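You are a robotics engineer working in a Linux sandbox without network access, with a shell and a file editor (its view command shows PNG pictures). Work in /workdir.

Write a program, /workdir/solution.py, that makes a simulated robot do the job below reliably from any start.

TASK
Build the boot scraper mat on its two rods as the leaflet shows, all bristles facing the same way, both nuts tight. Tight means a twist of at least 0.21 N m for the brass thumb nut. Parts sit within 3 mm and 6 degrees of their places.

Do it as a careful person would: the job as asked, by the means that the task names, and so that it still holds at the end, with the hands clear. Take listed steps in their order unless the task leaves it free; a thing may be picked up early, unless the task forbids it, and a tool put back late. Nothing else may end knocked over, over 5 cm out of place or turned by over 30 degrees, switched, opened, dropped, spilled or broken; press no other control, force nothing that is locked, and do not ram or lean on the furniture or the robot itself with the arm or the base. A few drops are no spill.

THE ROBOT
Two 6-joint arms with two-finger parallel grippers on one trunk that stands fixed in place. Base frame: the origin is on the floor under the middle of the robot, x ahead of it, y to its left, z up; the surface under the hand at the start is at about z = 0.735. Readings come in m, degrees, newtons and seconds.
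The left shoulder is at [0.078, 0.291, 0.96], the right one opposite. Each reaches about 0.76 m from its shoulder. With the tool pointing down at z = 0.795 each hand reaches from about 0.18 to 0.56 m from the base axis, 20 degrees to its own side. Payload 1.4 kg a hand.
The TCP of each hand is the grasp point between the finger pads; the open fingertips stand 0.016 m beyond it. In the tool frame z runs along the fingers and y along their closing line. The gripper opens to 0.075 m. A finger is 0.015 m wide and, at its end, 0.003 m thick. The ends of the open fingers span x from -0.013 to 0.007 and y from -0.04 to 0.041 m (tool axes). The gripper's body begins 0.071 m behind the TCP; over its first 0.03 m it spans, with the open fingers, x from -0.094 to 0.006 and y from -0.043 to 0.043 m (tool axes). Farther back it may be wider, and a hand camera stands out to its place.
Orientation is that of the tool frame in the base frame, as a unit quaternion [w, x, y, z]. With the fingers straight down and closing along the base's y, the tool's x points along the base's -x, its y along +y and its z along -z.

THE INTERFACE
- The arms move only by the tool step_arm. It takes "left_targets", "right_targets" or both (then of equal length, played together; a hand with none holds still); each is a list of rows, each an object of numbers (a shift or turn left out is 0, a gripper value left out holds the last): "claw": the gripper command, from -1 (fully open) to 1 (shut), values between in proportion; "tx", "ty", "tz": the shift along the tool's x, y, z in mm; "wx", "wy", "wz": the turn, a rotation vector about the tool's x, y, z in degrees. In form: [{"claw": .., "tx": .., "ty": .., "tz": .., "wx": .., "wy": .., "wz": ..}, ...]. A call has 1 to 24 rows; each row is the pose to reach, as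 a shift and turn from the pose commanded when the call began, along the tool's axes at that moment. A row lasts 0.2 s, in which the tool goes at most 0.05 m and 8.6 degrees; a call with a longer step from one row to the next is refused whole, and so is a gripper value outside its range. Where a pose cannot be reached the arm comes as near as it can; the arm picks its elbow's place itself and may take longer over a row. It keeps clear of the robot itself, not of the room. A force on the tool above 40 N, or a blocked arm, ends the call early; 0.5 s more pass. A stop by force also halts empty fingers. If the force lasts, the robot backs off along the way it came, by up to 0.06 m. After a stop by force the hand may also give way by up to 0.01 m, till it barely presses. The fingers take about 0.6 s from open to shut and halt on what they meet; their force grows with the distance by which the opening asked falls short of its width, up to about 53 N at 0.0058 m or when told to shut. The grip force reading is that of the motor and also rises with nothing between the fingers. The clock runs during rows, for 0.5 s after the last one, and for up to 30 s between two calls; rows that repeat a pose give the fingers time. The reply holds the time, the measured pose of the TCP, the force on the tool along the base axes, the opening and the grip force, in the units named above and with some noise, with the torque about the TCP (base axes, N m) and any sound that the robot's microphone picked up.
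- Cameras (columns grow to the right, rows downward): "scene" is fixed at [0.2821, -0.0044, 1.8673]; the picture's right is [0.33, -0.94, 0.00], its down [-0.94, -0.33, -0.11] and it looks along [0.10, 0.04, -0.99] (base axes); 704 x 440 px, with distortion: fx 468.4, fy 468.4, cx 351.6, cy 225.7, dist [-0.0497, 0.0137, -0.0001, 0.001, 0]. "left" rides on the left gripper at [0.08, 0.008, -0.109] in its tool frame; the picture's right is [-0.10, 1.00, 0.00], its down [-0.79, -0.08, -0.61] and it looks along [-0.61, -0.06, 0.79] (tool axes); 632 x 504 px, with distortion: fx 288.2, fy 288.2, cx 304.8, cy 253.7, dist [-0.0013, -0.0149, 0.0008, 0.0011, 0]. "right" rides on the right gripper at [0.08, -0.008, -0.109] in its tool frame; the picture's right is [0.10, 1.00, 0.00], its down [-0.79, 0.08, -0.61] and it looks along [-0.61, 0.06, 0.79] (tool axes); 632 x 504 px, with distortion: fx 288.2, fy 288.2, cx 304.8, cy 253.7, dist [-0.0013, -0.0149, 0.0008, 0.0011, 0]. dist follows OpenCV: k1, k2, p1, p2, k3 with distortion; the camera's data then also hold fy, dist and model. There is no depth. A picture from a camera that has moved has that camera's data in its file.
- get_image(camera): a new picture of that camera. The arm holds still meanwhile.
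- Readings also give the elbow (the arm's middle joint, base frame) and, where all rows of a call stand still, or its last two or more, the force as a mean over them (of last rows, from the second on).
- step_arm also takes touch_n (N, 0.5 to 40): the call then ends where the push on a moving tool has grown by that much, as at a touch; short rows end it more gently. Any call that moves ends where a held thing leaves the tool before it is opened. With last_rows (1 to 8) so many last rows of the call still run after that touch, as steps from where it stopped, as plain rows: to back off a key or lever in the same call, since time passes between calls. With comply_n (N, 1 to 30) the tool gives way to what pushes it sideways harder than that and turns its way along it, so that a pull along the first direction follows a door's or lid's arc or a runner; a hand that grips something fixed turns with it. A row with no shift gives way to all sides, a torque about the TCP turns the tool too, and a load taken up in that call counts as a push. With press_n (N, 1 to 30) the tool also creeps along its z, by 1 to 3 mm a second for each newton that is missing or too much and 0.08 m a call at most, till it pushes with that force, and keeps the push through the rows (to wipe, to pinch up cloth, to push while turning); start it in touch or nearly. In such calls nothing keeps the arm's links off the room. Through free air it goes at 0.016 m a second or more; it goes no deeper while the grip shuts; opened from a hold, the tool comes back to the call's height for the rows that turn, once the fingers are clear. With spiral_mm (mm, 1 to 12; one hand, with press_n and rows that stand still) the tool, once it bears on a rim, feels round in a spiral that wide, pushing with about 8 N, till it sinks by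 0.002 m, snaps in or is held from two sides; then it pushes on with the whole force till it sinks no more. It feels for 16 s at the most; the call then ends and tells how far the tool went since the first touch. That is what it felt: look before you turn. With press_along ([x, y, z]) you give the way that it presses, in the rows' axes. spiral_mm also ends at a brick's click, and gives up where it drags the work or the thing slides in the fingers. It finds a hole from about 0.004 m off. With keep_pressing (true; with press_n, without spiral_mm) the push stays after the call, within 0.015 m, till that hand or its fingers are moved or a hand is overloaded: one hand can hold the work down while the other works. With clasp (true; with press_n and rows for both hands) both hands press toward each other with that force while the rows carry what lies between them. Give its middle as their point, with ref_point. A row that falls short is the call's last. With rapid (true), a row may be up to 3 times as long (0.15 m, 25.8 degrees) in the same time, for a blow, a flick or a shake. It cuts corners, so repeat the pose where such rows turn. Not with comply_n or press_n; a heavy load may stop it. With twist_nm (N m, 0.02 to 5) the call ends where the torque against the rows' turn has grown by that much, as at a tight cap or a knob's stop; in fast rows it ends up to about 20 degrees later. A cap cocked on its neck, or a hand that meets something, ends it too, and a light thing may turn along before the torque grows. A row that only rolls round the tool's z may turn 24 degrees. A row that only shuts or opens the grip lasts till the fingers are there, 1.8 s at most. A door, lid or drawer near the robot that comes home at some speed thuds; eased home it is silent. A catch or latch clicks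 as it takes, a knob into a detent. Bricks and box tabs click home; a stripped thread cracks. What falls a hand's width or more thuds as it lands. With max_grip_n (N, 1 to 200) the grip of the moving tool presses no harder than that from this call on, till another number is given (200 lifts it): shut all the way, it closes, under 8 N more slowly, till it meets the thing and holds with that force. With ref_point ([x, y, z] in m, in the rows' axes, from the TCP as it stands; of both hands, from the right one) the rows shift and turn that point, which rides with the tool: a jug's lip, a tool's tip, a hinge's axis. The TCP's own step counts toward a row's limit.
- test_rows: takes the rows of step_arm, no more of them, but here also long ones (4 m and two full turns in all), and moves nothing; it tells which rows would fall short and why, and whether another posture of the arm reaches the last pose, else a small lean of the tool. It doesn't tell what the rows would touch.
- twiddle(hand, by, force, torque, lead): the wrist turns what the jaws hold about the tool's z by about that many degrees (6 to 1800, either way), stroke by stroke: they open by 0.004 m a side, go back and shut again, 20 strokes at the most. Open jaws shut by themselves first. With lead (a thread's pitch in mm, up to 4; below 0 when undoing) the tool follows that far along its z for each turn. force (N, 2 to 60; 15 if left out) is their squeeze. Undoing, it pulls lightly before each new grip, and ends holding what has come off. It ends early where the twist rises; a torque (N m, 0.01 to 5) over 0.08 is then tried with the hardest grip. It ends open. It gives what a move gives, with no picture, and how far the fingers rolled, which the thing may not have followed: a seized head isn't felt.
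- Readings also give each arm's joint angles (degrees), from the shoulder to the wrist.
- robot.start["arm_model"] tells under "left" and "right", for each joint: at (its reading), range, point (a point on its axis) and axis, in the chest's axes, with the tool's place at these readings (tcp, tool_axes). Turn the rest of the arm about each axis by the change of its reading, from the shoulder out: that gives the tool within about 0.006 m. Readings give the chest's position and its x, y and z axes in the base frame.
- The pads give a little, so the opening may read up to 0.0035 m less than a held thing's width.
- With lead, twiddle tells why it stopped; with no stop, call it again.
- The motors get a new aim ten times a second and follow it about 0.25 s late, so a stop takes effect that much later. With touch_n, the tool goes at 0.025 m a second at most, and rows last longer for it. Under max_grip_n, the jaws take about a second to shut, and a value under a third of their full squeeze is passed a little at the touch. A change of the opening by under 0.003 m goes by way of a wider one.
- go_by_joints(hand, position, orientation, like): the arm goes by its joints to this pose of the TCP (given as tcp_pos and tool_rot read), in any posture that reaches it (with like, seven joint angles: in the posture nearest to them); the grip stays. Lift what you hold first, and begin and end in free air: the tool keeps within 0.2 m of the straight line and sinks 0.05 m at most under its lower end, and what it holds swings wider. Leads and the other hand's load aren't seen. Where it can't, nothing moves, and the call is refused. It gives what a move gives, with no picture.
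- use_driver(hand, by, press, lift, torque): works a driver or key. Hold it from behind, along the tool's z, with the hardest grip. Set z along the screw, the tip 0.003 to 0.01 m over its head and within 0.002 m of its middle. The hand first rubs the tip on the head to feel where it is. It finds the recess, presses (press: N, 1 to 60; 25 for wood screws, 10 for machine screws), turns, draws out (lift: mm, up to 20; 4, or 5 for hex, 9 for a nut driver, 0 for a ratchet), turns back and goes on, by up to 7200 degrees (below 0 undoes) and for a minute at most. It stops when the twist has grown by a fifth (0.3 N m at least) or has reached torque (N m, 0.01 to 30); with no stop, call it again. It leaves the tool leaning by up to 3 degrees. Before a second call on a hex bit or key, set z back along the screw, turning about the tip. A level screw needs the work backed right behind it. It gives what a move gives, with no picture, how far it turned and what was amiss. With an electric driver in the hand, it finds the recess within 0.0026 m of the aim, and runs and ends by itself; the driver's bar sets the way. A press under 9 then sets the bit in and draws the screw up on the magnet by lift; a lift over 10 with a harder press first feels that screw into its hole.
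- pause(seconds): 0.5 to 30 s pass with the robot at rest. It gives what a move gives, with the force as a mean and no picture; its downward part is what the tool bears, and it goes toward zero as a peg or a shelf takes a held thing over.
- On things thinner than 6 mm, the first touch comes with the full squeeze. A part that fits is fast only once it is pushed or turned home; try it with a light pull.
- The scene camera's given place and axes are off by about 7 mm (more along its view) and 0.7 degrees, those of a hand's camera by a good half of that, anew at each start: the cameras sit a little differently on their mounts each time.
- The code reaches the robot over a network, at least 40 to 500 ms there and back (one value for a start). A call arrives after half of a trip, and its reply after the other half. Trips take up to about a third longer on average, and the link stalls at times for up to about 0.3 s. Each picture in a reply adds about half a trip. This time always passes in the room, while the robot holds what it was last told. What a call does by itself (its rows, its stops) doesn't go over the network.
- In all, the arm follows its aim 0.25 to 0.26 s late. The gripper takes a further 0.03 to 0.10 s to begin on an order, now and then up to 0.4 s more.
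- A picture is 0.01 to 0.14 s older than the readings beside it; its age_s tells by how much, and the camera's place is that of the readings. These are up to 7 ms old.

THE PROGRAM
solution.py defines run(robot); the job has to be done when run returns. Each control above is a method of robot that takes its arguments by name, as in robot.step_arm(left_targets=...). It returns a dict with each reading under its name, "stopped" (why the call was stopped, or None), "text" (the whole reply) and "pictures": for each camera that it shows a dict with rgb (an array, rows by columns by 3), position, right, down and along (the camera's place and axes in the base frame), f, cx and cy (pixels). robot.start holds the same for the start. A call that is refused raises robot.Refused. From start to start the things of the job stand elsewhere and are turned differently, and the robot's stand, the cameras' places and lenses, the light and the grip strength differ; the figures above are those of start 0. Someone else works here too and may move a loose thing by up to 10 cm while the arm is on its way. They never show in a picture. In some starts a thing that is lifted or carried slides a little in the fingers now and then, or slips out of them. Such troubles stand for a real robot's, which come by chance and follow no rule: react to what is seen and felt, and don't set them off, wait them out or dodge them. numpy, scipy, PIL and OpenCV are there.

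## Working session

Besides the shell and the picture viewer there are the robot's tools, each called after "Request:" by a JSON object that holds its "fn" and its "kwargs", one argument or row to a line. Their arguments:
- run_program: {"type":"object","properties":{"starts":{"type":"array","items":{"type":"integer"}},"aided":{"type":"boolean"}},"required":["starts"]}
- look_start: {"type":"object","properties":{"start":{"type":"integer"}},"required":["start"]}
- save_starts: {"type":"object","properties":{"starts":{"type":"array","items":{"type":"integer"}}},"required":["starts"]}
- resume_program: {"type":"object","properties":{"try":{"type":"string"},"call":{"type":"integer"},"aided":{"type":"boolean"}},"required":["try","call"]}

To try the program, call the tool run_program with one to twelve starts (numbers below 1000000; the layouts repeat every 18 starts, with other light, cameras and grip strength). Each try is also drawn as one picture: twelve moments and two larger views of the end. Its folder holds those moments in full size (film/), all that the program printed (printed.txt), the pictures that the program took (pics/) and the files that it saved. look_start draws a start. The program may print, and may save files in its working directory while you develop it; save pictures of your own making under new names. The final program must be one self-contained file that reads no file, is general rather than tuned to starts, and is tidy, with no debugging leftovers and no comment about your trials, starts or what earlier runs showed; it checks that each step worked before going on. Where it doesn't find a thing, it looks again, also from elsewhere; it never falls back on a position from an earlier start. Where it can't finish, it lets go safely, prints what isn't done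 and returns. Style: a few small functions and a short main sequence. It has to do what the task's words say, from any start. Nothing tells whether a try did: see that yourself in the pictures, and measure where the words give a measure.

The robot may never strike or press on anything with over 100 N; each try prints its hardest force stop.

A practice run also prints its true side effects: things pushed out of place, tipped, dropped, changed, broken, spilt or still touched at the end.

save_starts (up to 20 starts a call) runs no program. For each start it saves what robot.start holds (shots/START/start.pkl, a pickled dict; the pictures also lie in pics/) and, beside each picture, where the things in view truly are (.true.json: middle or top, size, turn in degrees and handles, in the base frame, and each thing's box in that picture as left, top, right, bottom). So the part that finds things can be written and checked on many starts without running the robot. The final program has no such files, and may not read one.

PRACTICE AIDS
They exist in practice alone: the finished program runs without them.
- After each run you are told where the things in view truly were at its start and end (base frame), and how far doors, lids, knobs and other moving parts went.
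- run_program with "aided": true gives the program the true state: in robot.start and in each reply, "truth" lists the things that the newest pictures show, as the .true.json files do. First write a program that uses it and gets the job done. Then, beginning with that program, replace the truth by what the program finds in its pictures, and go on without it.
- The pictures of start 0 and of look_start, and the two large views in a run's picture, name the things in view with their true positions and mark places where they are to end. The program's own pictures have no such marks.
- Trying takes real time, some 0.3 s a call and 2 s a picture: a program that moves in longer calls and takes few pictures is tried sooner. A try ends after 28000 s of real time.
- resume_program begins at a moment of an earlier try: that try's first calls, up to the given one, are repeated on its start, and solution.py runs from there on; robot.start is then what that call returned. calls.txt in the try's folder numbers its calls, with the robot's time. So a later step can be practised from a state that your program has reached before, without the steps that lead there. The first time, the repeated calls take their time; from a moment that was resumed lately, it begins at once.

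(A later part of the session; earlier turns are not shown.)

```bash
cd /workdir && cat src/k_nut.py src/m_main.py tmp/z1.py tmp/mk.sh
```

```text
# ---------------------------------------------------------------- the nuts

PITCH, FIRST_BITE = 0.00125, 0.0045
SNUG, TIGHT = 0.15, 0.4
LIGHT = 14
ROD_LEANS = (0, 15, 30, 36, 42)


def stroke_yaws(cell, arm, seat, grip):
    """The longest clockwise run of turns through which the arm can take a nut on its rod with this grip."""
    yaws = YAWS[::-1]
    free = reach_merit(cell, arm, seat @ turn(2, yaws) @ grip, (0.002, 0.02, 0.045), opening=NUT.release, cargo=NOTHING,
                       without=[part for part in cell.parts if part.kind is NUT and not part.placed]) > 0.0045
    runs = np.split(yaws[free], np.flatnonzero(np.diff(yaws[free]) != -10) + 1)
    run = max(runs, key=len)
    spare = max(len(run) - 13, 0)
    return run[spare // 2:][:13]


def twist(arm, seat):
    """The torque with which the nut resists the hand, about its rod."""
    force, moment = (np.array(arm.reply[arm.name + reading]) for reading in ('_contact_force', '_moment'))
    return (moment + np.cross(arm.tool[:3, 3] - seat[:3, 3], force))[2]


def stroke_way(arm, seat, grip, yaws, depth):
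    return arm.model.solve(over_rod(seat, -depth) @ turn(2, yaws) @ grip)


def reach_for_nut(cell, nut, seat):
    """Brings an open hand over a nut that is on its rod; tells which arm, and its grip."""
    arm, grip = max(((arm, pinch(NUT, lean)) for arm, lean in product(cell.arms, ROD_LEANS)),
                    key=lambda choice: len(stroke_yaws(cell, choice[0], seat, choice[1])))
    yaw = stroke_yaws(cell, arm, seat, grip)[0]
    arm.open(NUT.release)
    cell.travel(arm, stroke_way(arm, seat, grip, yaw, -0.035), settle=True)
    arm.settle(arm.way_to(nut.pose @ turn(2, yaw - heading(nut.pose)) @ grip), metres=0.01)
    return arm, grip


def tighten(arm, seat, way):
    """Turns the nut on in small steps with the hardest grip; tells whether it got tight."""
    arm.open(0, max_grip_n=HARD)
    for joints in way:
        arm.follow(joints)
        DEBUG('tighten', round(heading(arm.load.pose), 1), round(twist(arm, seat), 2))
        if twist(arm, seat) > TIGHT:
            return True
    return False


def screw_down(cell, nut, seat):
    """Turns the nut down its rod stroke by stroke with a light grip, and tightens it once it is snug."""
    arm = cell.holder(nut)
    arm, grip = (arm, inv(arm.hold)) if arm else reach_for_nut(cell, nut, seat)
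    yaws = stroke_yaws(cell, arm, seat, grip)
    DEBUG('strokes', yaws, STEP(grip))
    depth, tight = max(ROD_TOP - nut.pose[2, 3], FIRST_BITE), False
    cell.make_room(arm, stroke_way(arm, seat, grip, yaws, depth))
    for count in range(4000 // (10 * len(yaws))):
        nut.pose = over_rod(seat, -depth) @ turn(2, yaws[0])
        push = 0.007 * (count < 3 and depth < FIRST_BITE + PITCH)
        if not close_on(arm, nut, NUT.width, LIGHT):
            break
        arm.follow(stroke_way(arm, seat, grip, yaws, depth + push), degrees=5, twist_nm=0.2)
        DEBUG('stroke', count, round(twist(arm, seat), 2), STEP(inv(over_rod(seat, -depth)) @ nut.pose))
        if arm.reply['stopped'] or twist(arm, seat) > SNUG:
            tight = tighten(arm, seat, stroke_way(arm, seat, grip, np.arange(heading(nut.pose), yaws[-1], -2), depth))
        depth = min(depth + PITCH * (yaws[0] - heading(nut.pose)) / 360, ROD_TOP - seat[2, 3])
        arm.load = None
        arm.open(NUT.release)
        if tight:
            break
        arm.follow(stroke_way(arm, seat, grip, yaws[yaws > heading(nut.pose) - 10][::-1], depth), degrees=8)
    withdraw(arm, NUT.release, upward(arm, 0.04))
    if not tight:
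        raise Failed('the nut does not get tight')


# ---------------------------------------------------------------- the job

LAYERS = (BAR, SPACER, SLAT, SPACER, BAR, SPACER, SLAT, SPACER, BAR, SLAT, WASHER, NUT)


def seats():
    """The leaflet's steps: each part's kind and the pose in which it is to end."""
    height = BASE_TOP
    for kind in LAYERS:
        for y in (0,) if kind.long else (ROD_Y, -ROD_Y):
            yield kind, shift(0, y, height)
        height += kind.height


def best_yaw(cell, arm, kind, seat, grip):
    """The turn with which a round part best goes onto its rod in this grip, and its cost."""
    if kind is NUT:
        yaws = stroke_yaws(cell, arm, seat, grip)
        return (yaws[0], 0.5 / len(yaws)) if len(yaws) > 5 else (0, np.inf)
    costs = rod_costs(cell, arm, kind, seat, turn(2, YAWS) @ grip)
    return YAWS[costs.argmin()], costs.min()


def round_planner(cell, kind, seat):
    """A function that gives the best grasp among some round parts for getting one to that seat, or None.

    Parts behind the stack and near it go first."""
    costs = {(arm, lean): best_yaw(cell, arm, kind, seat, pinch(kind, lean))[1] for arm, lean in product(cell.arms, ROD_LEANS)}

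    def plan(parts):
        choices = [(cost - 12 * grasp.merit - 0.2 * part.pose[0, 3], grasp)
                   for (arm, lean), cost in costs.items() if np.isfinite(cost)
                   for part in parts for grasp in rate_grips(cell, arm, part, top_grips(kind, [lean], [0]))[:1]]
        return min(choices, key=lambda choice: choice[0], default=(0, None))[1]
    return plan


def fetch(cell, kind, seat):
    """Picks up a part for that seat, after laying it elsewhere if it lies badly, and tells which arm has it."""
    if not cell.loose(kind):
        raise Lost(f'no {kind.name} is seen')
    plan = (long_planner if kind.long else round_planner)(cell, kind, seat)
    grasp = plan(cell.loose(kind))
    if grasp is None and relocate(cell, cell.loose(kind), lambda moved: plan([moved])):
        grasp = plan(cell.loose(kind))
    if grasp is None:
        raise Lost(f'no {kind.name} can be taken')
    pick(cell, grasp)
    return grasp.arm


def put_on_rods(cell, arm, seat):
    """Takes the part in the arm's hand onto the rods, and down them unless it is a nut."""
    kind, yaw = arm.load.kind, 0
    if not kind.long:
        arm.hold = arm.hold @ turn(2, np.degrees(np.arctan2(-arm.hold[1, 0], arm.hold[1, 1])))
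        yaw = best_yaw(cell, arm, kind, seat, inv(arm.hold))[0]
    elif abs(arm.hold[1, 2]) < 0.7:
        hand_over(cell, arm, seat)
        arm = arm.other
    thread(cell, arm, seat, yaw)
    if kind is not NUT:
        slide_down(cell, arm, seat)


def mount(cell, kind, seat):
    """Gets a part of that kind onto that seat, going on from wherever an earlier attempt ended."""
    part = next((part for part in cell.loose(kind) if cell.holder(part) or norm((part.pose - seat)[:2, 3]) < 0.012), None)
    part = part or fetch(cell, kind, seat).load
    if cell.holder(part):
        put_on_rods(cell, cell.holder(part), seat)
    elif kind is NUT:
        find_on_rods(cell, part, seat)
    if kind is NUT:
        CHECKPOINT(cell, 'nut')
        screw_down(cell, part, seat)
    for _ in range(4):
        if find_on_rods(cell, part, seat):
            part.pose, part.placed = seat, True
            return
        if kind.long:
            press_down(cell, part, seat)
    raise Failed(f'the {kind.name} does not come down to its place')


def get_clear(cell, arm):
    """Backs a hand off from whatever it is near, by the freest way."""
    if cell.gaps(arm, arm.joints[None])[0] < 0.008:
        ways = [arm.way_to(arm.tool @ step) for step in (upward(arm, 0.04), BACK, upward(arm, 0.03) @ BACK)]
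        ways = [way for way in ways if (arm.model.room(way) > 0).all()]
        if ways:
            arm.follow(max(ways, key=lambda way: cell.gaps(arm, way).mean()), metres=0.01)


def persist(cell, step, *arguments):
    """Does a step of the job; after a mishap it gets clear, looks again if need be, and tries anew."""
    lost = False
    for attempts_left in range(8)[::-1]:
        try:
            for arm in cell.arms:
                get_clear(cell, arm)
            if lost:
                take_stock(cell, survey(cell))
                rescue_small_parts(cell)
            return step(cell, *arguments)
        except Failed as failure:
            DEBUG('FAILED', failure); print(STATE['calls'], round(STATE['t']), failure)
            lost = isinstance(failure, Lost)
            if not attempts_left:
                raise


def leave(cell):
    for arm in cell.arms:
        cell.park(arm)


def build(cell, todo):
    while todo:
        CHECKPOINT(cell, f'before {todo[0][0].name} {todo[0][1][1:3, 3]}')
        persist(cell, mount, *todo[0])
        todo.pop(0)


def run(robot):
    cell, todo = Cell(COUNTED(robot)), list(seats())
    try:
        take_stock(cell, calibrate(cell))
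        persist(cell, rescue_small_parts)
        build(cell, todo)
    except Failed as failure:
        print('Not done:', failure, len(todo))
    leave(cell)
    print('end', STATE['calls'], round(STATE['t']), round(time.time() - STATE['t0']))
#!/bin/bash
cd /workdir; cat src/[a-y]*.py "$@" > solution.py && python3 -m py_compile solution.py && wc -l solution.py
```

```bash
cd /workdir && cat src/g_survey.py src/h_pick.py src/j_long.py
```

```text
# ---------------------------------------------------------------- getting to know the place

SURVEY_TARGETS = ((0, 0, 0.05), (-0.15, 0.12, 0), (0.06, 0.1, 0), (0, -0.05, 0.1), (-0.05, 0.33, 0), (-0.04, 0.48, 0))


def find_fixture(cell, arm):
    """Looks for the base slat in its cradle, and gives the arm's model its first sighting."""
    home, found = arm.joints, []
    for swing in (0, -15, 20, -30, 40):
        arm.follow(home + [swing * arm.model.side, 0, 0, 0, 0, 0])
        view = cell.snap(arm)
        spread, view.spread = view.spread, EXACT
        for guess, attempts in zip(likely_places(top_view([view]), CRADLE, np.arange(-12, 13, 3), 3), (20, 4, 4)):
            fit = locate([view], FIXTURE, guess, spread, (14, 8, 4, 2), attempts, narrowed(spread, doubt(0.008, 0.014, 10, 4)))
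            DEBUG('fixture', arm.name, round(fit.support, 2), round(fit.contrast, 2), fit.shown.round(), STEP(fit.pose))
            found.append((fit.merit * min(fit.shown[0] / 150, 1), fit, view))
            if found[-1][0] > 0.45:
                break
        merit, fit, view = max(found, key=lambda entry: entry[0], default=(0, None, None))
        if merit > 0.45:
            break
    if merit < 0.3:
        raise Failed('the base slat with its rods was not found')
    SHOW('first', [view], FIXTURE, fit.pose)
    arm.model.fixture = arm.model.fixture @ shift(*fit.pose[:2, 3])
    arm.model.learn(view.taken[2], view.pose, fit)
    arm.white = view.corrected(fit, 0).board_colour()
    return view


def survey(cell):
    """Views of the whole board and the table beside it, from both hands."""
    views = []
    for arm in cell.arms:
        cell.park(arm.other)
        for x, y, z in SURVEY_TARGETS:
            views += cell.look_down(arm, np.array([x, y * arm.model.side, z]))
    return views


def calibrate(cell):
    """Lifts the hands, learns where both arms truly are, and gives the views taken meanwhile."""
    for arm in cell.arms:
        arm.follow(arm.joints + [0, -10, 0, 0, 0, 0])
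    views = [find_fixture(cell, arm) for arm in cell.arms] + survey(cell)
    for arm in cell.arms:
        if len(arm.model.sightings) < 4:
            raise Failed(f'the {arm.name} camera does not see the base slat well enough')
        arm.model.learn_mount([view.picture for view in views if view.taken[0] is arm])
    cell.keep_out = []
    return [cell.fix(cell.view_of(*view.taken), learn=False) for view in views]


def take_stock(cell, views):
    """Replaces the loose parts by those that the views show."""
    cell.parts = [part for part in cell.parts if part.placed or cell.holder(part)]
    for kind in KINDS:
        missing = kind.count - sum(part.kind is kind for part in cell.parts)
        if missing:
            cell.parts += find_parts([view.behind(cell.screens()) for view in views], kind, missing, cell.parts)
    DEBUG('stock', [(kind.name, len(cell.loose(kind))) for kind in KINDS]); VIEWS('stock', views)


# ---------------------------------------------------------------- picking up and putting down

Grasp = namedtuple('Grasp', 'merit arm part grip opening')

PAD_REAR = np.array([(0.007, 0, 0.016), (0.007, 0, -0.02)])
PAD_FRONT = np.array([(0.007, 0, 0.016), (-0.004, 0, 0.016), (-0.02, 0, 0), (-0.039, 0, -0.02)])
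ABOVE, HOVER = 0.075, 0.035
YAWS = np.arange(-180, 180, 10)
BACK = shift(z=-0.055)
HARD = 200


def pinch(kind, lean):
    """The tool in the frame of a part that it holds from above, by the part's waist."""
    tool = pointing(0, lean)
    edges = [place(tool, edge) for edge in (PAD_REAR, PAD_FRONT)]
    height = edges[1][:, 2].min() + kind.bite
    rear, front = (np.interp(height, edge[:, 2], edge[:, 0]) for edge in edges)
    return shift(-rear - min((front - rear) / 2, 0.009), 0, kind.waist - height) @ tool


def raised(tools, height):
    """Tool poses taken off a part: straight up, or along the fingers where the hand leans back."""
    poses = np.array(tools)
    poses[..., :3, 3] += height * np.where(poses[..., 2:3, 0] > 0.15, -poses[..., :3, 2], [0, 0, 1])
    return poses


def top_grips(kind, leans=(-28, -15, 0, 15, 25, 36, 44), tilts=(0, 16, -16)):
    """Tool poses, in the part's frame, for taking it from above: a long one beside its middle, a round one from any
    side, and if need be with one finger higher than the other."""
    if kind.long:
        return np.array([shift(0.018 - kind.width / 2, y) @ turn(2, yaw) @ pinch(kind, lean)
                         for y in (-0.1, -0.08, -0.06, 0.06, 0.08, 0.1) for yaw in (90, -90) for lean in (-15, 0, 15, 30)])
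    return np.vstack([turn(2, YAWS) @ shift(z=kind.waist + 0.00025 * abs(tilt)) @ turn(0, tilt) @ shift(z=-kind.waist) @ pinch(kind, lean)
                      for lean in leans for tilt in tilts])


def reach_merit(cell, arm, tools, heights, **options):
    """For each tool pose, raised by each of the heights: the least gap, capped by the joints' room; below 0 if out of reach."""
    merits = np.full(len(tools), 0.06)
    for height in heights:
        joints = arm.model.solve(raised(tools, height))
        room = arm.model.room(joints)
        merits[room < 5] = -1
        alive = merits > 0
        if alive.any():
            gaps = cell.gaps(arm, joints[alive], alone=True, **options)
            merits[alive] = np.minimum(merits[alive], np.minimum(gaps, room[alive] / 2000))
    return merits


def rate_grips(cell, arm, part, grips):
    """The grasps of a lying part that the arm can make with these grips, the best first."""
    grasps = []
    for play, penalty in ((0.018, 0), (0.01, 0.003)):
        opening = part.kind.width + play
        merits = reach_merit(cell, arm, part.pose @ grips, (0.005, 0.025, 0.05, ABOVE), opening=opening, cargo=NOTHING, without=[part])
        grasps += [Grasp(min(merit, 0.007) + 0.1 * merit - penalty - 0.004 * max(grip[2, 0], 0) - 0.008 * abs(grip[2, 1]), arm, part, grip, opening)
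                   for merit, grip in zip(merits, grips) if merit > 0.002]
        if len(grasps) > 3:
            break
    return sorted(grasps, key=lambda grasp: -grasp.merit)


def all_grasps(cell, parts, **options):
    grasps = [grasp for arm, part in product(cell.arms, parts) for grasp in rate_grips(cell, arm, part, top_grips(part.kind, **options))]
    return sorted(grasps, key=lambda grasp: -grasp.merit)


def seeming_pose(cell, arm, part):
    """Where a lying part seems to be from the arm that hovers over it."""
    view = cell.snap(arm).behind(cell.screens(part)).but(spread=EXACT)
    VIEWS('lying', [view], part.kind.name, part.pose)
    spread = np.diag([0.002, 0.002, 0.0015, 0.7, 1, 0.7]) if part.kind.long else doubt(0.0018, 0.0015, 0.7, 0)
    fit = locate([view], part.kind.shape, part.pose, spread, (5, 3, 2), 4)
    DEBUG('lying', part.kind.name, round(fit.contrast, 2), round(fit.support, 2), fit.shown, STEP(inv(part.pose) @ fit.pose))
    SHOW('lying', [view], part.kind.shape, fit.pose, 0.15 if part.kind.long else 0.04)
    if fit.shown[0] < 8:
        return part.pose
    if fit.support < 0.4 or fit.contrast < 0.15 or norm((fit.pose - part.pose)[:3, 3]) > 0.009:
        raise Lost(f'a {part.kind.name} is not where it was')
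    return fit.pose


def close_on(arm, part, width, force=HARD):
    """Shuts the fingers on a part and tells whether they hold it."""
    arm.open(0, max_grip_n=force)
    DEBUG('closed', part.kind.name, arm.opening, arm.reply[arm.name + '_grasp_force'])
    if not width - 0.006 < arm.opening < width + 0.003:
        return False
    arm.load, arm.hold, arm.width = part, inv(arm.tool) @ part.pose, arm.opening
    return True


def withdraw(arm, opening, step=BACK):
    """Lets go and moves the hand away by a step along its own axes."""
    arm.load, arm.sag = None, np.zeros(6)
    arm.open(opening, max_grip_n=HARD)
    arm.follow(arm.way_to(arm.tool @ step), metres=0.012)


def upward(arm, height=ABOVE):
    """The step, along the tool's axes, that lifts the hand."""
    return inv(arm.tool) @ raised(arm.tool, height)


def pick(cell, grasp):
    _, arm, part, grip, opening = grasp
    DEBUG('pick', arm.name, part.kind.name, round(grasp.merit * 1e3, 1), STEP(part.pose), 'tool z', (part.pose @ grip)[:3, 2].round(2), opening)
    arm.open(opening)
    above = arm.model.solve(raised(part.pose @ grip, ABOVE))
    cell.make_room(arm, np.array([above, arm.model.solve(part.pose @ grip)]))
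    cell.travel(arm, above)
    arm.settle(arm.way_to(raised(part.pose @ grip, HOVER)), 0.003)
    part.pose = seeming_pose(cell, arm, part)
    stopped = arm.settle(arm.way_to(part.pose @ grip), 0.002, metres=0.01)
    DEBUG('at grasp', STEP(inv(part.pose @ grip) @ arm.tool), 'dz', ((arm.tool - part.pose @ grip)[2, 3] * 1e3).round(1))
    if stopped or not close_on(arm, part, part.kind.width):
        withdraw(arm, opening, upward(arm))
        raise Lost(f'a {part.kind.name} was not grasped')
    arm.hold = shift(y=-(arm.hold @ grip)[1, 3]) @ arm.hold
    arm.follow(arm.way_to(arm.tool @ upward(arm)), metres=0.015)


def free_spots(cell, arm, part, grip):
    """Poses on the board, clear of everything, at which the arm can put a part down with this grip; the handiest first."""
    count = 4000
    poses = turn(2, RNG.uniform(-180, 180, count))
    poses[:, :2, 3] = RNG.uniform((-0.2, -0.4), (0.12, 0.4), (count, 2))
    balls = place_balls(poses, part.balls())
    on_board = (abs(balls[..., :2] - BOARD.middle[:2]) < np.subtract(BOARD.half[:2], 0.018)).all((1, 2))
    gaps = gap_to_blocks(balls, cell.screens(part) + blocks_of(PEGS + [stack_to(ROD_TOP, 0.035)]))
    costs = norm(poses[:, :2, 3] - (-0.11, 0), axis=1) - 5 * np.minimum(gaps, 0.04)
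    poses = poses[[k for k in np.argsort(costs) if on_board[k] and gaps[k] > 0.015][:600]]
    if not len(poses):
        return poses
    merits = reach_merit(cell, arm, poses @ grip, (0.005, 0.03, ABOVE), opening=part.kind.width + 0.018, cargo=NOTHING, without=[part])
    return poses[merits > 0.005]


def put_down(cell, arm, pose):
    """Stands the part in the arm's hand at that pose."""
    part, tool = arm.load, pose @ inv(arm.hold)
    above = arm.model.solve(raised(tool, ABOVE))
    cell.make_room(arm, np.array([above, arm.model.solve(tool)]))
    cell.travel(arm, above)
    arm.settle(arm.way_to(raised(tool, 0.02)), 0.003)
    arm.follow(arm.way_to(shift(z=-0.003) @ tool), metres=0.007)
    DEBUG('put down', STEP(pose), STEP(inv(pose) @ part.pose))
    part.pose, arm.load = resting(part.kind, part.pose), None
    withdraw(arm, part.kind.width + 0.018, upward(arm))


def relocate(cell, parts, suits):
    """Moves one of the parts to a free spot that suits and tells which; None if there is no way to."""
    grasps = all_grasps(cell, parts)
    for grasp in grasps[:1] + [grasps[k] for k in RNG.permutation(len(grasps))[:5]]:
        spots = free_spots(cell, grasp.arm, grasp.part, grasp.grip)
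        for rank in thinned(len(spots), 15):
            if suits(Part(grasp.part.kind, spots[rank])):
                pick(cell, grasp)
                put_down(cell, grasp.arm, spots[rank])
                return grasp.part
    return None


def rescue_small_parts(cell):
    """Moves away the small parts that the finished stack would shut in."""
    def can_take(part, **options):
        cell.keep_out = [stack_to(ROD_TOP)]
        grasps = all_grasps(cell, [part], **options)
        cell.keep_out = []
        return grasps and grasps[0].merit > 0.005

    shut_in = [part for part in cell.loose(SPACER) + cell.loose(NUT) if (abs(part.pose[:2, 3]) < (0.13, 0.2)).all() and not can_take(part)]
    while moved := relocate(cell, shut_in, lambda moved: can_take(moved, leans=[36], tilts=[0])):
        shut_in.remove(moved)


# ---------------------------------------------------------------- long parts: from above into a level hand

MEETING_OPENING = 0.055
MEETING_HAND = hand_balls(MEETING_OPENING)


def side_grips(cell, arm, kind, seat):
    """The grips from the front, one finger on top and one below, that get a long part onto the rods, with their costs."""
    grips = np.array([shift(0.002, 0, kind.height / 2) @ pointing(yaw, 90) @ turn(2, roll) @ shift(z=-0.011)
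                      for yaw in range(-40, 41, 5) for roll in (90, -90)])
    grips = grips[gap_to_blocks(place_balls(grips, MEETING_HAND), blocks_of(kind.shape)) > 0.008]
    costs = rod_costs(cell, arm, kind, seat, grips) + 0.012 * abs(grips[:, 1, 2])
    return [(cost, grip) for cost, grip in zip(costs, grips) if np.isfinite(cost)]


def meeting_poses(cell, giver, part, top, side):
    """Poses in which a long part can pass from a grip from above to the other hand's grip from the front, the best first."""
    taker, count = giver.other, 12000
    poses = turn(2, RNG.uniform(-180, 180, count)) @ turn(1, RNG.normal(15, 30, count)) @ turn(0, RNG.normal(0, 25, count))
    poses[:, :3, 3] = place(giver.model.base, RNG.uniform((0.22, -0.25, 0.82), (0.52, 0.25, 1.1), (count, 3)))
    rooms = np.full(count, 20.0)
    for (arm, grip), step in product(((taker, side), (giver, top)), (np.eye(4), BACK)):
        rooms = np.minimum(rooms, arm.model.room(arm.model.solve(poses @ grip @ step)))
        poses, rooms = poses[rooms > 8], rooms[rooms > 8]
    merits = rooms / 200 - poses[:, 2, 3] + 0.3 * poses[:, 2, 2] - 0.3 * norm(poses[:, :2, 3] - part.pose[:2, 3], axis=1)
    poses, cargo = poses[np.argsort(-merits)[:150]], place_balls(inv(top), part.balls())
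    for arm, tool, load in ((giver, top, cargo), (giver, top @ BACK, NOTHING), (taker, side, NOTHING), (taker, side @ BACK, NOTHING)):
        if len(poses):
            poses = poses[cell.gaps(arm, arm.model.solve(poses @ tool), MEETING_OPENING, load, [part], alone=True) > 0.02]

    def apart(pose):
        links, hand = giver.balls(giver.model.solve(pose @ top), MEETING_OPENING, cargo)
        other_links, other_hand = taker.balls(taker.model.solve(pose @ side), MEETING_OPENING)
        return min(gap_to_balls(links, np.vstack([other_links, other_hand])), gap_to_balls(hand, other_links))

    return [pose for pose in poses[:40] if apart(pose) > 0.028]


def plan_meeting(cell, grasps, sides, choice_of=1):
    """The best grasp from above that can be passed on, the part's half turn, the other hand's grip and the meeting's poses."""
    choices = []
    for grasp in grasps:
        for (cost, side), flip in product(sides[grasp.arm.other], (0,) if grasp.part.kind is BAR else (0, 180)):
            top = turn(2, flip) @ grasp.grip
            apart = gap_to_balls(*(place_balls(grip, MEETING_HAND) for grip in (top, side)))
            if apart > 0.016:
                choices.append((cost - 8 * grasp.merit + 0.6 * abs(top[1, 3]) - 2 * min(apart, 0.028), grasp, flip, side))
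    choices.sort(key=lambda choice: choice[0])
    for rank in thinned(len(choices), 60):
        _, grasp, flip, side = choices[rank]
        poses = meeting_poses(cell, grasp.arm, grasp.part, turn(2, flip) @ grasp.grip, side)
        if len(poses) >= choice_of:
            return grasp, flip, side, poses
    return None


def long_planner(cell, kind, seat):
    """A function that gives the best grasp among some long parts for getting one to that seat, or None."""
    sides = {arm: side_grips(cell, arm, kind, seat) for arm in cell.arms}
    return lambda parts: (plan_meeting(cell, all_grasps(cell, parts), sides, 6) or [None])[0]


def hand_over(cell, giver, seat):
    """Passes a long part that is held from above to the other hand."""
    taker, part = giver.other, giver.load
    plan = plan_meeting(cell, [Grasp(0, giver, part, inv(giver.hold), 0)], {taker: side_grips(cell, taker, part.kind, seat)})
    if plan is None:
        raise Failed(f'the {part.kind.name} cannot be passed to the other hand')
    _, flip, side, poses = plan
    DEBUG('meeting', giver.name, STEP(inv(giver.hold)), flip, STEP(side), len(poses), STEP(poses[0]))
    giver.hold = giver.hold @ turn(2, flip)
    cell.park(taker)
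    cell.travel(giver, giver.model.solve(poses[0] @ inv(giver.hold)))
    taker.open(MEETING_OPENING)
    cell.travel(taker, taker.model.solve(part.pose @ side @ BACK), settle=True)
    measure_held(cell, giver, 0.003, Cell.look)
    stopped = taker.follow(taker.way_to(part.pose @ side), metres=0.01)
    DEBUG('at side', STEP(inv(part.pose @ side) @ taker.tool))
    if stopped or not close_on(taker, part, part.kind.height):
        withdraw(taker, MEETING_OPENING)
        raise Failed(f'the other hand did not get hold of the {part.kind.name}')
    withdraw(giver, part.kind.width + 0.025)
```

```bash
cd /workdir && cat src/i_thread.py src/c_model.py
```

```text
# ---------------------------------------------------------------- onto the rods

OVER_TIP = 0.007
TIPS = [Round((0, rod.middle[1], ROD_TOP - 0.0205), ROD_RADIUS, 0.02, 'any') for rod in RODS]


def over_rod(seat, height=OVER_TIP):
    return shift(*seat[:2, 3], ROD_TOP + height)


def holes(kind):
    return np.array([(0, ROD_Y, 0), (0, -ROD_Y, 0)]) * kind.long


def looseness(kind, reach):
    """How far a part's pose may be off if its points may be off by reach."""
    return np.diag([reach, reach * (1 + kind.long), reach, (1200 - 700 * kind.long) * reach, 1200 * reach, 500 * reach * kind.long + 1e-6])


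def lowest_heights(cell, arm, kind, seat, grips):
    """For each grip: how near to its seat the hand can bring a part from over the rods; infinity if not even onto them."""
    top = ROD_TOP - seat[2, 3]
    options = dict(opening=kind.release, cargo=NOTHING)
    heights = np.full(len(grips), np.inf)
    going = np.flatnonzero(reach_merit(cell, arm, seat @ grips, (top + 0.035, top + 0.015), **options) > 0.003)
    for height in np.linspace(top - kind.sink, 0, int(top / 0.008) + 1):
        for step in (np.eye(4), BACK):
            merits = reach_merit(cell, arm, seat @ grips[going] @ step, [height], **options) if len(going) else np.zeros(0)
            going = going[merits > (0.005 if height < top - kind.sink else 0)]
        heights[going] = height
    return heights


def rod_costs(cell, arm, kind, seat, grips):
    """How awkward it is to put a part on the rods with each grip: by the way left to slide, and by a cramped arm."""
    joints = arm.model.solve(over_rod(seat) @ grips)
    costs = 0.3 * lowest_heights(cell, arm, kind, seat, grips) + 0.0002 * abs(joints[:, 4])
    return np.nan_to_num(costs + 0.004 * np.maximum(16 - arm.model.room(joints), 0), nan=np.inf, posinf=np.inf)


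def watch(cell, arm, part, pose, helper=None):
    """Puts the arm's camera where it best tells a part's pose, alone or along with a helper's view."""
    joints, cameras = cell.viewpoints(arm, pose[:3, 3], 0.15 + 0.05 * part.kind.long, 0.4)
    joints, cameras = np.vstack([arm.joints, joints[:1200]]), np.vstack([[arm.tool @ arm.model.mount], cameras[:1200]])
    free = np.flatnonzero(cell.gaps(arm, joints) > 0.022)[:120]
    other, loose, landmarks = np.vstack(arm.other.balls()), looseness(part.kind, 0.004), cell.landmarks()[-12:] + RODS

    def left(view):
        aim = view.behind(blocks_of(part.kind.shape, pose) + cell.part_blocks(part)).foresee(landmarks, np.eye(4), doubt(0.001, 0.001, 0.15, 0.15))
        return widened(view.behind(cell.screens(part)).foresee(part.kind.shape, pose, loose), carried(pose, aim))

    known, costs = loose if helper is None else left(helper), []
    for k in free:
        alone = left(arm.view.but(pose=cameras[k], balls=np.vstack([other, arm.balls(joints[k])[1]])))
        both, alone = (norm(spread, axis=1) @ [1, 1, 0.3, 3e-4, 3e-4, 1.6e-3] for spread in (narrowed(alone, known), alone))
        costs.append((both + 0.3 * alone) * (1 + 0.001 * norm(joints[k] - arm.joints)))
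    for k in free[np.argsort(costs)[:8]]:
        path = cell.route(arm, joints[k])
        if path is not None:
            DEBUG('watch', arm.name, len(free), k, round(costs[list(free).index(k)] * 1e3, 2), (cameras[k, :3, 3] - pose[:3, 3]).round(2), joints[k].round())
            return arm.follow(path) if k else None
    raise Failed(f'the {arm.name} arm has no place to watch from')


def look_at_rods(cell, arm):
    """A view whose camera is placed by the ends of the rods, as far as they show."""
    view = cell.look(arm)
    screened = view.behind([block for part in cell.parts for block in part.blocks()]).but(spread=EXACT)
    fit = refine([screened], TIPS, np.eye(4), view.spread, spans=(2, 1.5))
    DEBUG('rods', round(fit.support, 2), fit.shown, STEP(fit.pose))
    return view.corrected(fit, 0.0001) if fit.support > 0.5 else view


def measure_held(cell, arm, reach, look=look_at_rods):
    """Finds the held part with both cameras, within about reach of where it should be, and notes how it is held."""
    part = arm.load
    views = [look(cell, eye).behind(cell.screens(part)) for eye in (arm, arm.other)]
    part.pose = arm.tool @ arm.hold
    VIEWS('held', views, part.kind.name, part.pose)
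    for reach, widths in ((reach, (3, 2)), (0.008, (8, 5, 3, 2))):
        fit = locate(views, part.kind.shape, part.pose, looseness(part.kind, reach), widths, 5)
        DEBUG('held', part.kind.name, round(fit.contrast, 2), (fit.met / (fit.shown + 1)).round(2), fit.shown.round(), STEP(inv(part.pose) @ fit.pose),
              'sd', (norm(fit.spread, axis=1) * MM).round(1), 'tilt', np.degrees(fit.pose[:2, 2]).round(1))
        SHOW('held', views, part.kind.shape, fit.pose, 0.16 if part.kind.long else 0.04)
        if fit.support > 0.45 and (fit.met > 0.35 * fit.shown - 2).all():
            part.pose, arm.hold = fit.pose, inv(arm.tool) @ fit.pose
            return
    raise Failed(f'the {part.kind.name} is not seen in the hand')


def upright(part, pose):
    """That pose, turned as the part is if that does not matter."""
    return pose if part.kind.long else pose @ turn(2, heading(part.pose))


def offset_from(part, goal):
    """How far the mouths of a part's holes are from those of the goal pose, across the rods."""
    return norm((place(part.pose, holes(part.kind)) - place(goal, holes(part.kind)))[:, :2], axis=1).max()


def line_up(cell, arm, seat):
    """Brings the held part right over the rods' ends, as both cameras see it."""
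    part = arm.load
    for attempt in range(6):
        measure_held(cell, arm, 0.0015 if attempt else 0.003)
        goal = upright(part, over_rod(seat))
        DEBUG('offset', round(offset_from(part, goal) * 1e3, 1), STEP(inv(goal) @ part.pose))
        level = abs(part.pose[2, :2]).max() < 0.035 and abs(part.pose[2, 3] - goal[2, 3]) < 0.004
        if attempt and level and offset_from(part, goal) < 0.001 + 0.00015 * attempt:
            break
        arm.settle(arm.way_to(goal @ inv(arm.hold))[-1], 0.001)
    return goal


def dip(arm, goal, depth):
    """Lowers the held part to that depth below the rods' ends.

    It begins with the shoulder alone: at this height that is straight down, and the other joints stay put."""
    radius = norm((inv(arm.model.stand) @ arm.load.pose)[:2, 3]) - 0.02
    entered = arm.joints + [0, np.degrees((arm.load.pose[2, 3] - ROD_TOP + 0.004) / radius), 0, 0, 0, 0]
    arm.follow([entered, arm.way_to(shift(z=-OVER_TIP - depth) @ goal @ inv(arm.hold))[-1]], metres=0.003)


def thread(cell, arm, seat, yaw):
    """Carries the held part over the rods, turned by yaw, and dips it onto them until it is seen to be on."""
    part = arm.load
    cell.travel(arm, arm.model.solve(over_rod(seat, 0.025) @ turn(2, yaw) @ inv(arm.hold)), settle=True)
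    watch(cell, arm.other, part, over_rod(seat, 0.015) @ turn(2, yaw), cell.snap(arm))
    for _ in range(4):
        goal = line_up(cell, arm, seat)
        dip(arm, goal, part.kind.sink + 0.003 * (not part.kind.long))
        measure_held(cell, arm, 0.002)
        DEBUG('dipped', STEP(inv(upright(part, over_rod(seat, 0))) @ part.pose))
        if place(part.pose, holes(part.kind))[:, 2].max() < ROD_TOP - part.kind.caught and offset_from(part, goal) < 0.003:
            return
        arm.settle(arm.way_to(goal @ inv(arm.hold)), 0.003)
    raise Failed(f'the {part.kind.name} does not go onto its rod')


def slide_down(cell, arm, seat):
    """Lowers a part on the rods as far as the hand can follow, and lets go.

    A long part rides loose between the fingers meanwhile, since it would lock on the rods in a firm grip."""
    part, kind = arm.load, arm.load.kind
    seat, grip = upright(part, seat), inv(arm.hold)
    start = part.pose[2, 3] - seat[2, 3]
    height = min(lowest_heights(cell, arm, kind, seat, grip[None])[0], start)
    way = arm.way_to(shift(z=height) @ seat @ grip, shift(z=start) @ seat @ grip)
    cell.make_room(arm, np.vstack([way, arm.model.solve(shift(z=height) @ seat @ grip @ BACK)]))
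    if kind.long:
        arm.open(kind.release)
    if start - height > 0.004:
        arm.follow(way, metres=0.008, touch_n=5)
    DEBUG('lowered', round(height, 3), STEP(inv(seat) @ part.pose))
    withdraw(arm, kind.release)
    part.pose = seat


def find_on_rods(cell, part, seat):
    """Looks for a released part on its rods, first on its seat, then all the way up, and tells if it is seated."""
    kind, views = part.kind, []
    arm = min(cell.arms, key=lambda arm: norm((arm.tool - seat)[:3, 3]))
    spread = np.diag([0.0007, 0.0007, 0.0015, 1, 1, 0.3 * kind.long + 1e-6])
    for eye, heights in ((arm, [0]), (arm.other, np.arange(0, ROD_TOP - seat[2, 3], 0.004))):
        watch(cell, eye, part, seat)
        views.append(cell.look(eye).behind(cell.screens(part)))
        VIEWS('seated', views, kind.name, seat)
        fit = max((locate(views, kind.shape, shift(z=height) @ seat, spread, (3, 2), 2) for height in heights), key=lambda fit: fit.merit)
        DEBUG('seated', kind.name, round(fit.contrast, 2), (fit.met / (fit.shown + 1)).round(2), fit.shown.round(), STEP(inv(seat) @ fit.pose))
        SHOW('seated', views, kind.shape, fit.pose, 0.16 if kind.long else 0.04)
        part.pose, found = fit.pose, fit.support > 0.5 and fit.merit > 0.15
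        if found and place(fit.pose, holes(kind))[:, 2].max() < seat[2, 3] + 0.0022:
            return True
    if not found:
        raise Lost(f'the {kind.name} is not seen on its rod')
    return False


def press_down(cell, part, seat):
    """Pushes on the higher end of a long part that sticks on the rods, with the shut fingers."""
    end = np.sign(part.pose[2, 1])
    pokes = np.array([shift(0, end * y, part.kind.height) @ pointing(yaw, lean) @ shift(-0.004, 0, -FINGERTIP)
                      for y in (0.06, 0.04) for lean in (60, 45, 75) for yaw in range(-60, 61, 20)])
    travel = part.pose[2, 3] - seat[2, 3]
    arm, poke, merit = max(((arm, *pair) for arm in cell.arms for pair in zip(pokes, reach_merit(
        cell, arm, seat @ pokes, (travel + 0.02, travel, max(travel - 0.015, 0)), opening=0, cargo=NOTHING, without=[part]))), key=lambda entry: entry[2])
    if merit < 0.003:
        raise Failed(f'the {part.kind.name} sticks on the rods, out of reach')
    arm.open(0, max_grip_n=20)
    cell.travel(arm, arm.model.solve(shift(z=travel + 0.025) @ seat @ poke))
    arm.follow(arm.way_to(shift(z=max(travel - 0.04, -0.015)) @ seat @ poke), metres=0.008, touch_n=12)
    withdraw(arm, 0, upward(arm, 0.03) @ BACK)


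# ---------------------------------------------------------------- where an arm truly is

Sighting = namedtuple('Sighting', 'read camera slopes misses')

OFFSETS, FLEX, MOUNT, STAND = (slice(k, k + 6) for k in range(0, 24, 6))
USUAL_FLEX = np.array([0, 0.08, -0.05, 0.33, 0.5, 0])
JOINT_PLAY = np.array([0.08, 0.1, 0.1, 0.12, 0.12, 0.15])


def read_pose(reply, name):
    pose = shift(*reply[name + '_tcp_pos'])
    pose[:3, :3] = Rotation.from_quat(np.roll(reply[name + '_tool_rot'], -1)).as_matrix()
    return pose


class Model:
    """Tells an arm's true poses from its readings, and learns that from sightings of the fixture.

    Its terms are the joints' offsets, their flex under gravity, the camera's mount and the fixture's stand."""

    def __init__(self, name, start):
        self.side = 1 if name == 'left' else -1
        self.foot = shift(0.06, 0.3 * self.side, 0.96)
        self.lens = self.given_lens = inv(read_pose(start, name)) @ given_pose(start['pictures'][name])
        self.fixture = shift(0.45, 0, BOARD_LEVEL)
        self.terms, self.sightings = np.zeros(24), []
        self.prior = np.diag([1, 1, 1, 2, 2.5, 3.5] + [0.01, 0.06, 0.12, 0.25, 0.5, 0.5] + [0.0] * 12)
        self.prior[MOUNT, MOUNT], self.prior[STAND, STAND] = doubt(0.003, 0.006, 0.35, 0.35), doubt(0.03, 0.002, 0.05, 1)
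        self.spread = self.prior

    @property
    def base(self):
        """The robot's base frame in the fixture's frame."""
        return inv(self.fixture @ to_pose(self.terms[STAND]))

    @property
    def stand(self):
        """The foot of the arm in the fixture's frame."""
        return self.base @ self.foot

    @property
    def mount(self):
        """The camera in the tool's frame."""
        return self.lens @ to_pose(self.terms[MOUNT])

    def error(self, joints, terms=None):
        """How far the true joint angles lie from the read ones."""
        terms = self.terms if terms is None else terms
        return terms[..., OFFSETS] + (terms[..., FLEX] + USUAL_FLEX) * gravity_torques(joints)

    def reading(self, joints):
        return joints - self.error(joints - self.error(joints))

    def tool(self, joints):
        return self.stand @ link_frames(joints)[-1]

    def solve(self, tool):
        return solve_joints(inv(self.stand) @ tool)

    def room(self, joints):
        """How many degrees the joints are from the nearest end of their range."""
        read = (joints - self.terms[OFFSETS]) * [-self.side, 1, 1, 1, self.side, -self.side] + READ_ZERO
        return np.nan_to_num(np.minimum(read - READ_RANGE[0], READ_RANGE[1] - read).min(-1), nan=-99)

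    def camera(self, read, terms):
        stand = inv(self.fixture @ to_pose(terms[..., STAND])) @ self.foot
        return stand @ link_frames(read + self.error(read, terms))[-1] @ self.lens @ to_pose(terms[..., MOUNT])

    def expect(self, read):
        """The camera's pose, and how far the fixture may seem off from there: in all, and by the joints' play."""
        poses = self.camera(read, self.terms + np.vstack([np.zeros(24), 1e-3 * np.eye(24)]))
        slopes = to_step(poses[0] @ inv(poses[1:])).T / 1e-3
        play = np.hstack([slopes[:, OFFSETS] * JOINT_PLAY, slopes[:, MOUNT] @ doubt(2e-4, 2e-4, 0.03, 0.03)])
        return poses[0], widened(slopes @ self.spread, play), play

    def learn(self, read, camera, fit):
        """Adds a sighting, given the fit of the fixture as seen from camera."""
        blur = fit.slopes @ self.expect(read)[2]
        weight = inv(np.linalg.cholesky(np.eye(6) + blur @ blur.T))
        self.sightings.append(Sighting(read, inv(fit.pose) @ camera, weight @ fit.slopes, weight @ fit.misses))
        del self.sightings[7:-24]
        self.adjust()

    def learn_mount(self, pictures):
        """Finds how the camera sits from where the open fingers show in its pictures."""
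        views = [View(picture, self.lens, np.full(3, 140.0)) for picture in pictures]
        spread = to_step(self.lens @ to_pose(1e-3 * self.prior[MOUNT, MOUNT].T) @ inv(self.lens)).T / 1e-3
        fit = locate(views, finger_edges(FULL_OPENING), np.eye(4), spread, (8, 5, 3, 2), 4)
        DEBUG('mount', round(fit.support, 2), (to_step(inv(self.lens) @ inv(fit.pose) @ self.lens) * 1e3)[:3].round(1), (self.terms[MOUNT] * 1e3)[:3].round(1))
        if fit.support > 0.65:
            self.lens, self.terms[MOUNT] = inv(fit.pose) @ self.lens, 0
            about_tips = inv(self.lens) @ to_pose(1e-3 * doubt(0.0006, 0.0006, 0.35, 0.35)) @ self.lens
            self.prior[MOUNT, MOUNT] = to_step(about_tips).T / 1e-3
            self.adjust()

    def adjust(self):
        """Solves the terms anew from all sightings."""
        seen = Sighting(*map(np.array, zip(*self.sightings)))
        for _ in range(4):
            terms = self.terms + np.vstack([np.zeros(24), 1e-4 * np.eye(24)])
            drift = seen.camera @ inv(self.camera(seen.read, terms[:, None]))
            misses = seen.misses + (seen.slopes @ to_step(drift)[..., None])[..., 0]
            misses = (misses / np.sqrt(1 + (misses[0] ** 2).sum(1, keepdims=True) / 25)).reshape(25, -1)
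            system = np.vstack([(misses[1:] - misses[0]).T / 1e-4, inv(self.prior)])
            self.terms = self.terms - np.linalg.lstsq(system, np.r_[misses[0], inv(self.prior) @ self.terms], rcond=None)[0]
        self.spread = inv(np.linalg.qr(system, 'r'))
```

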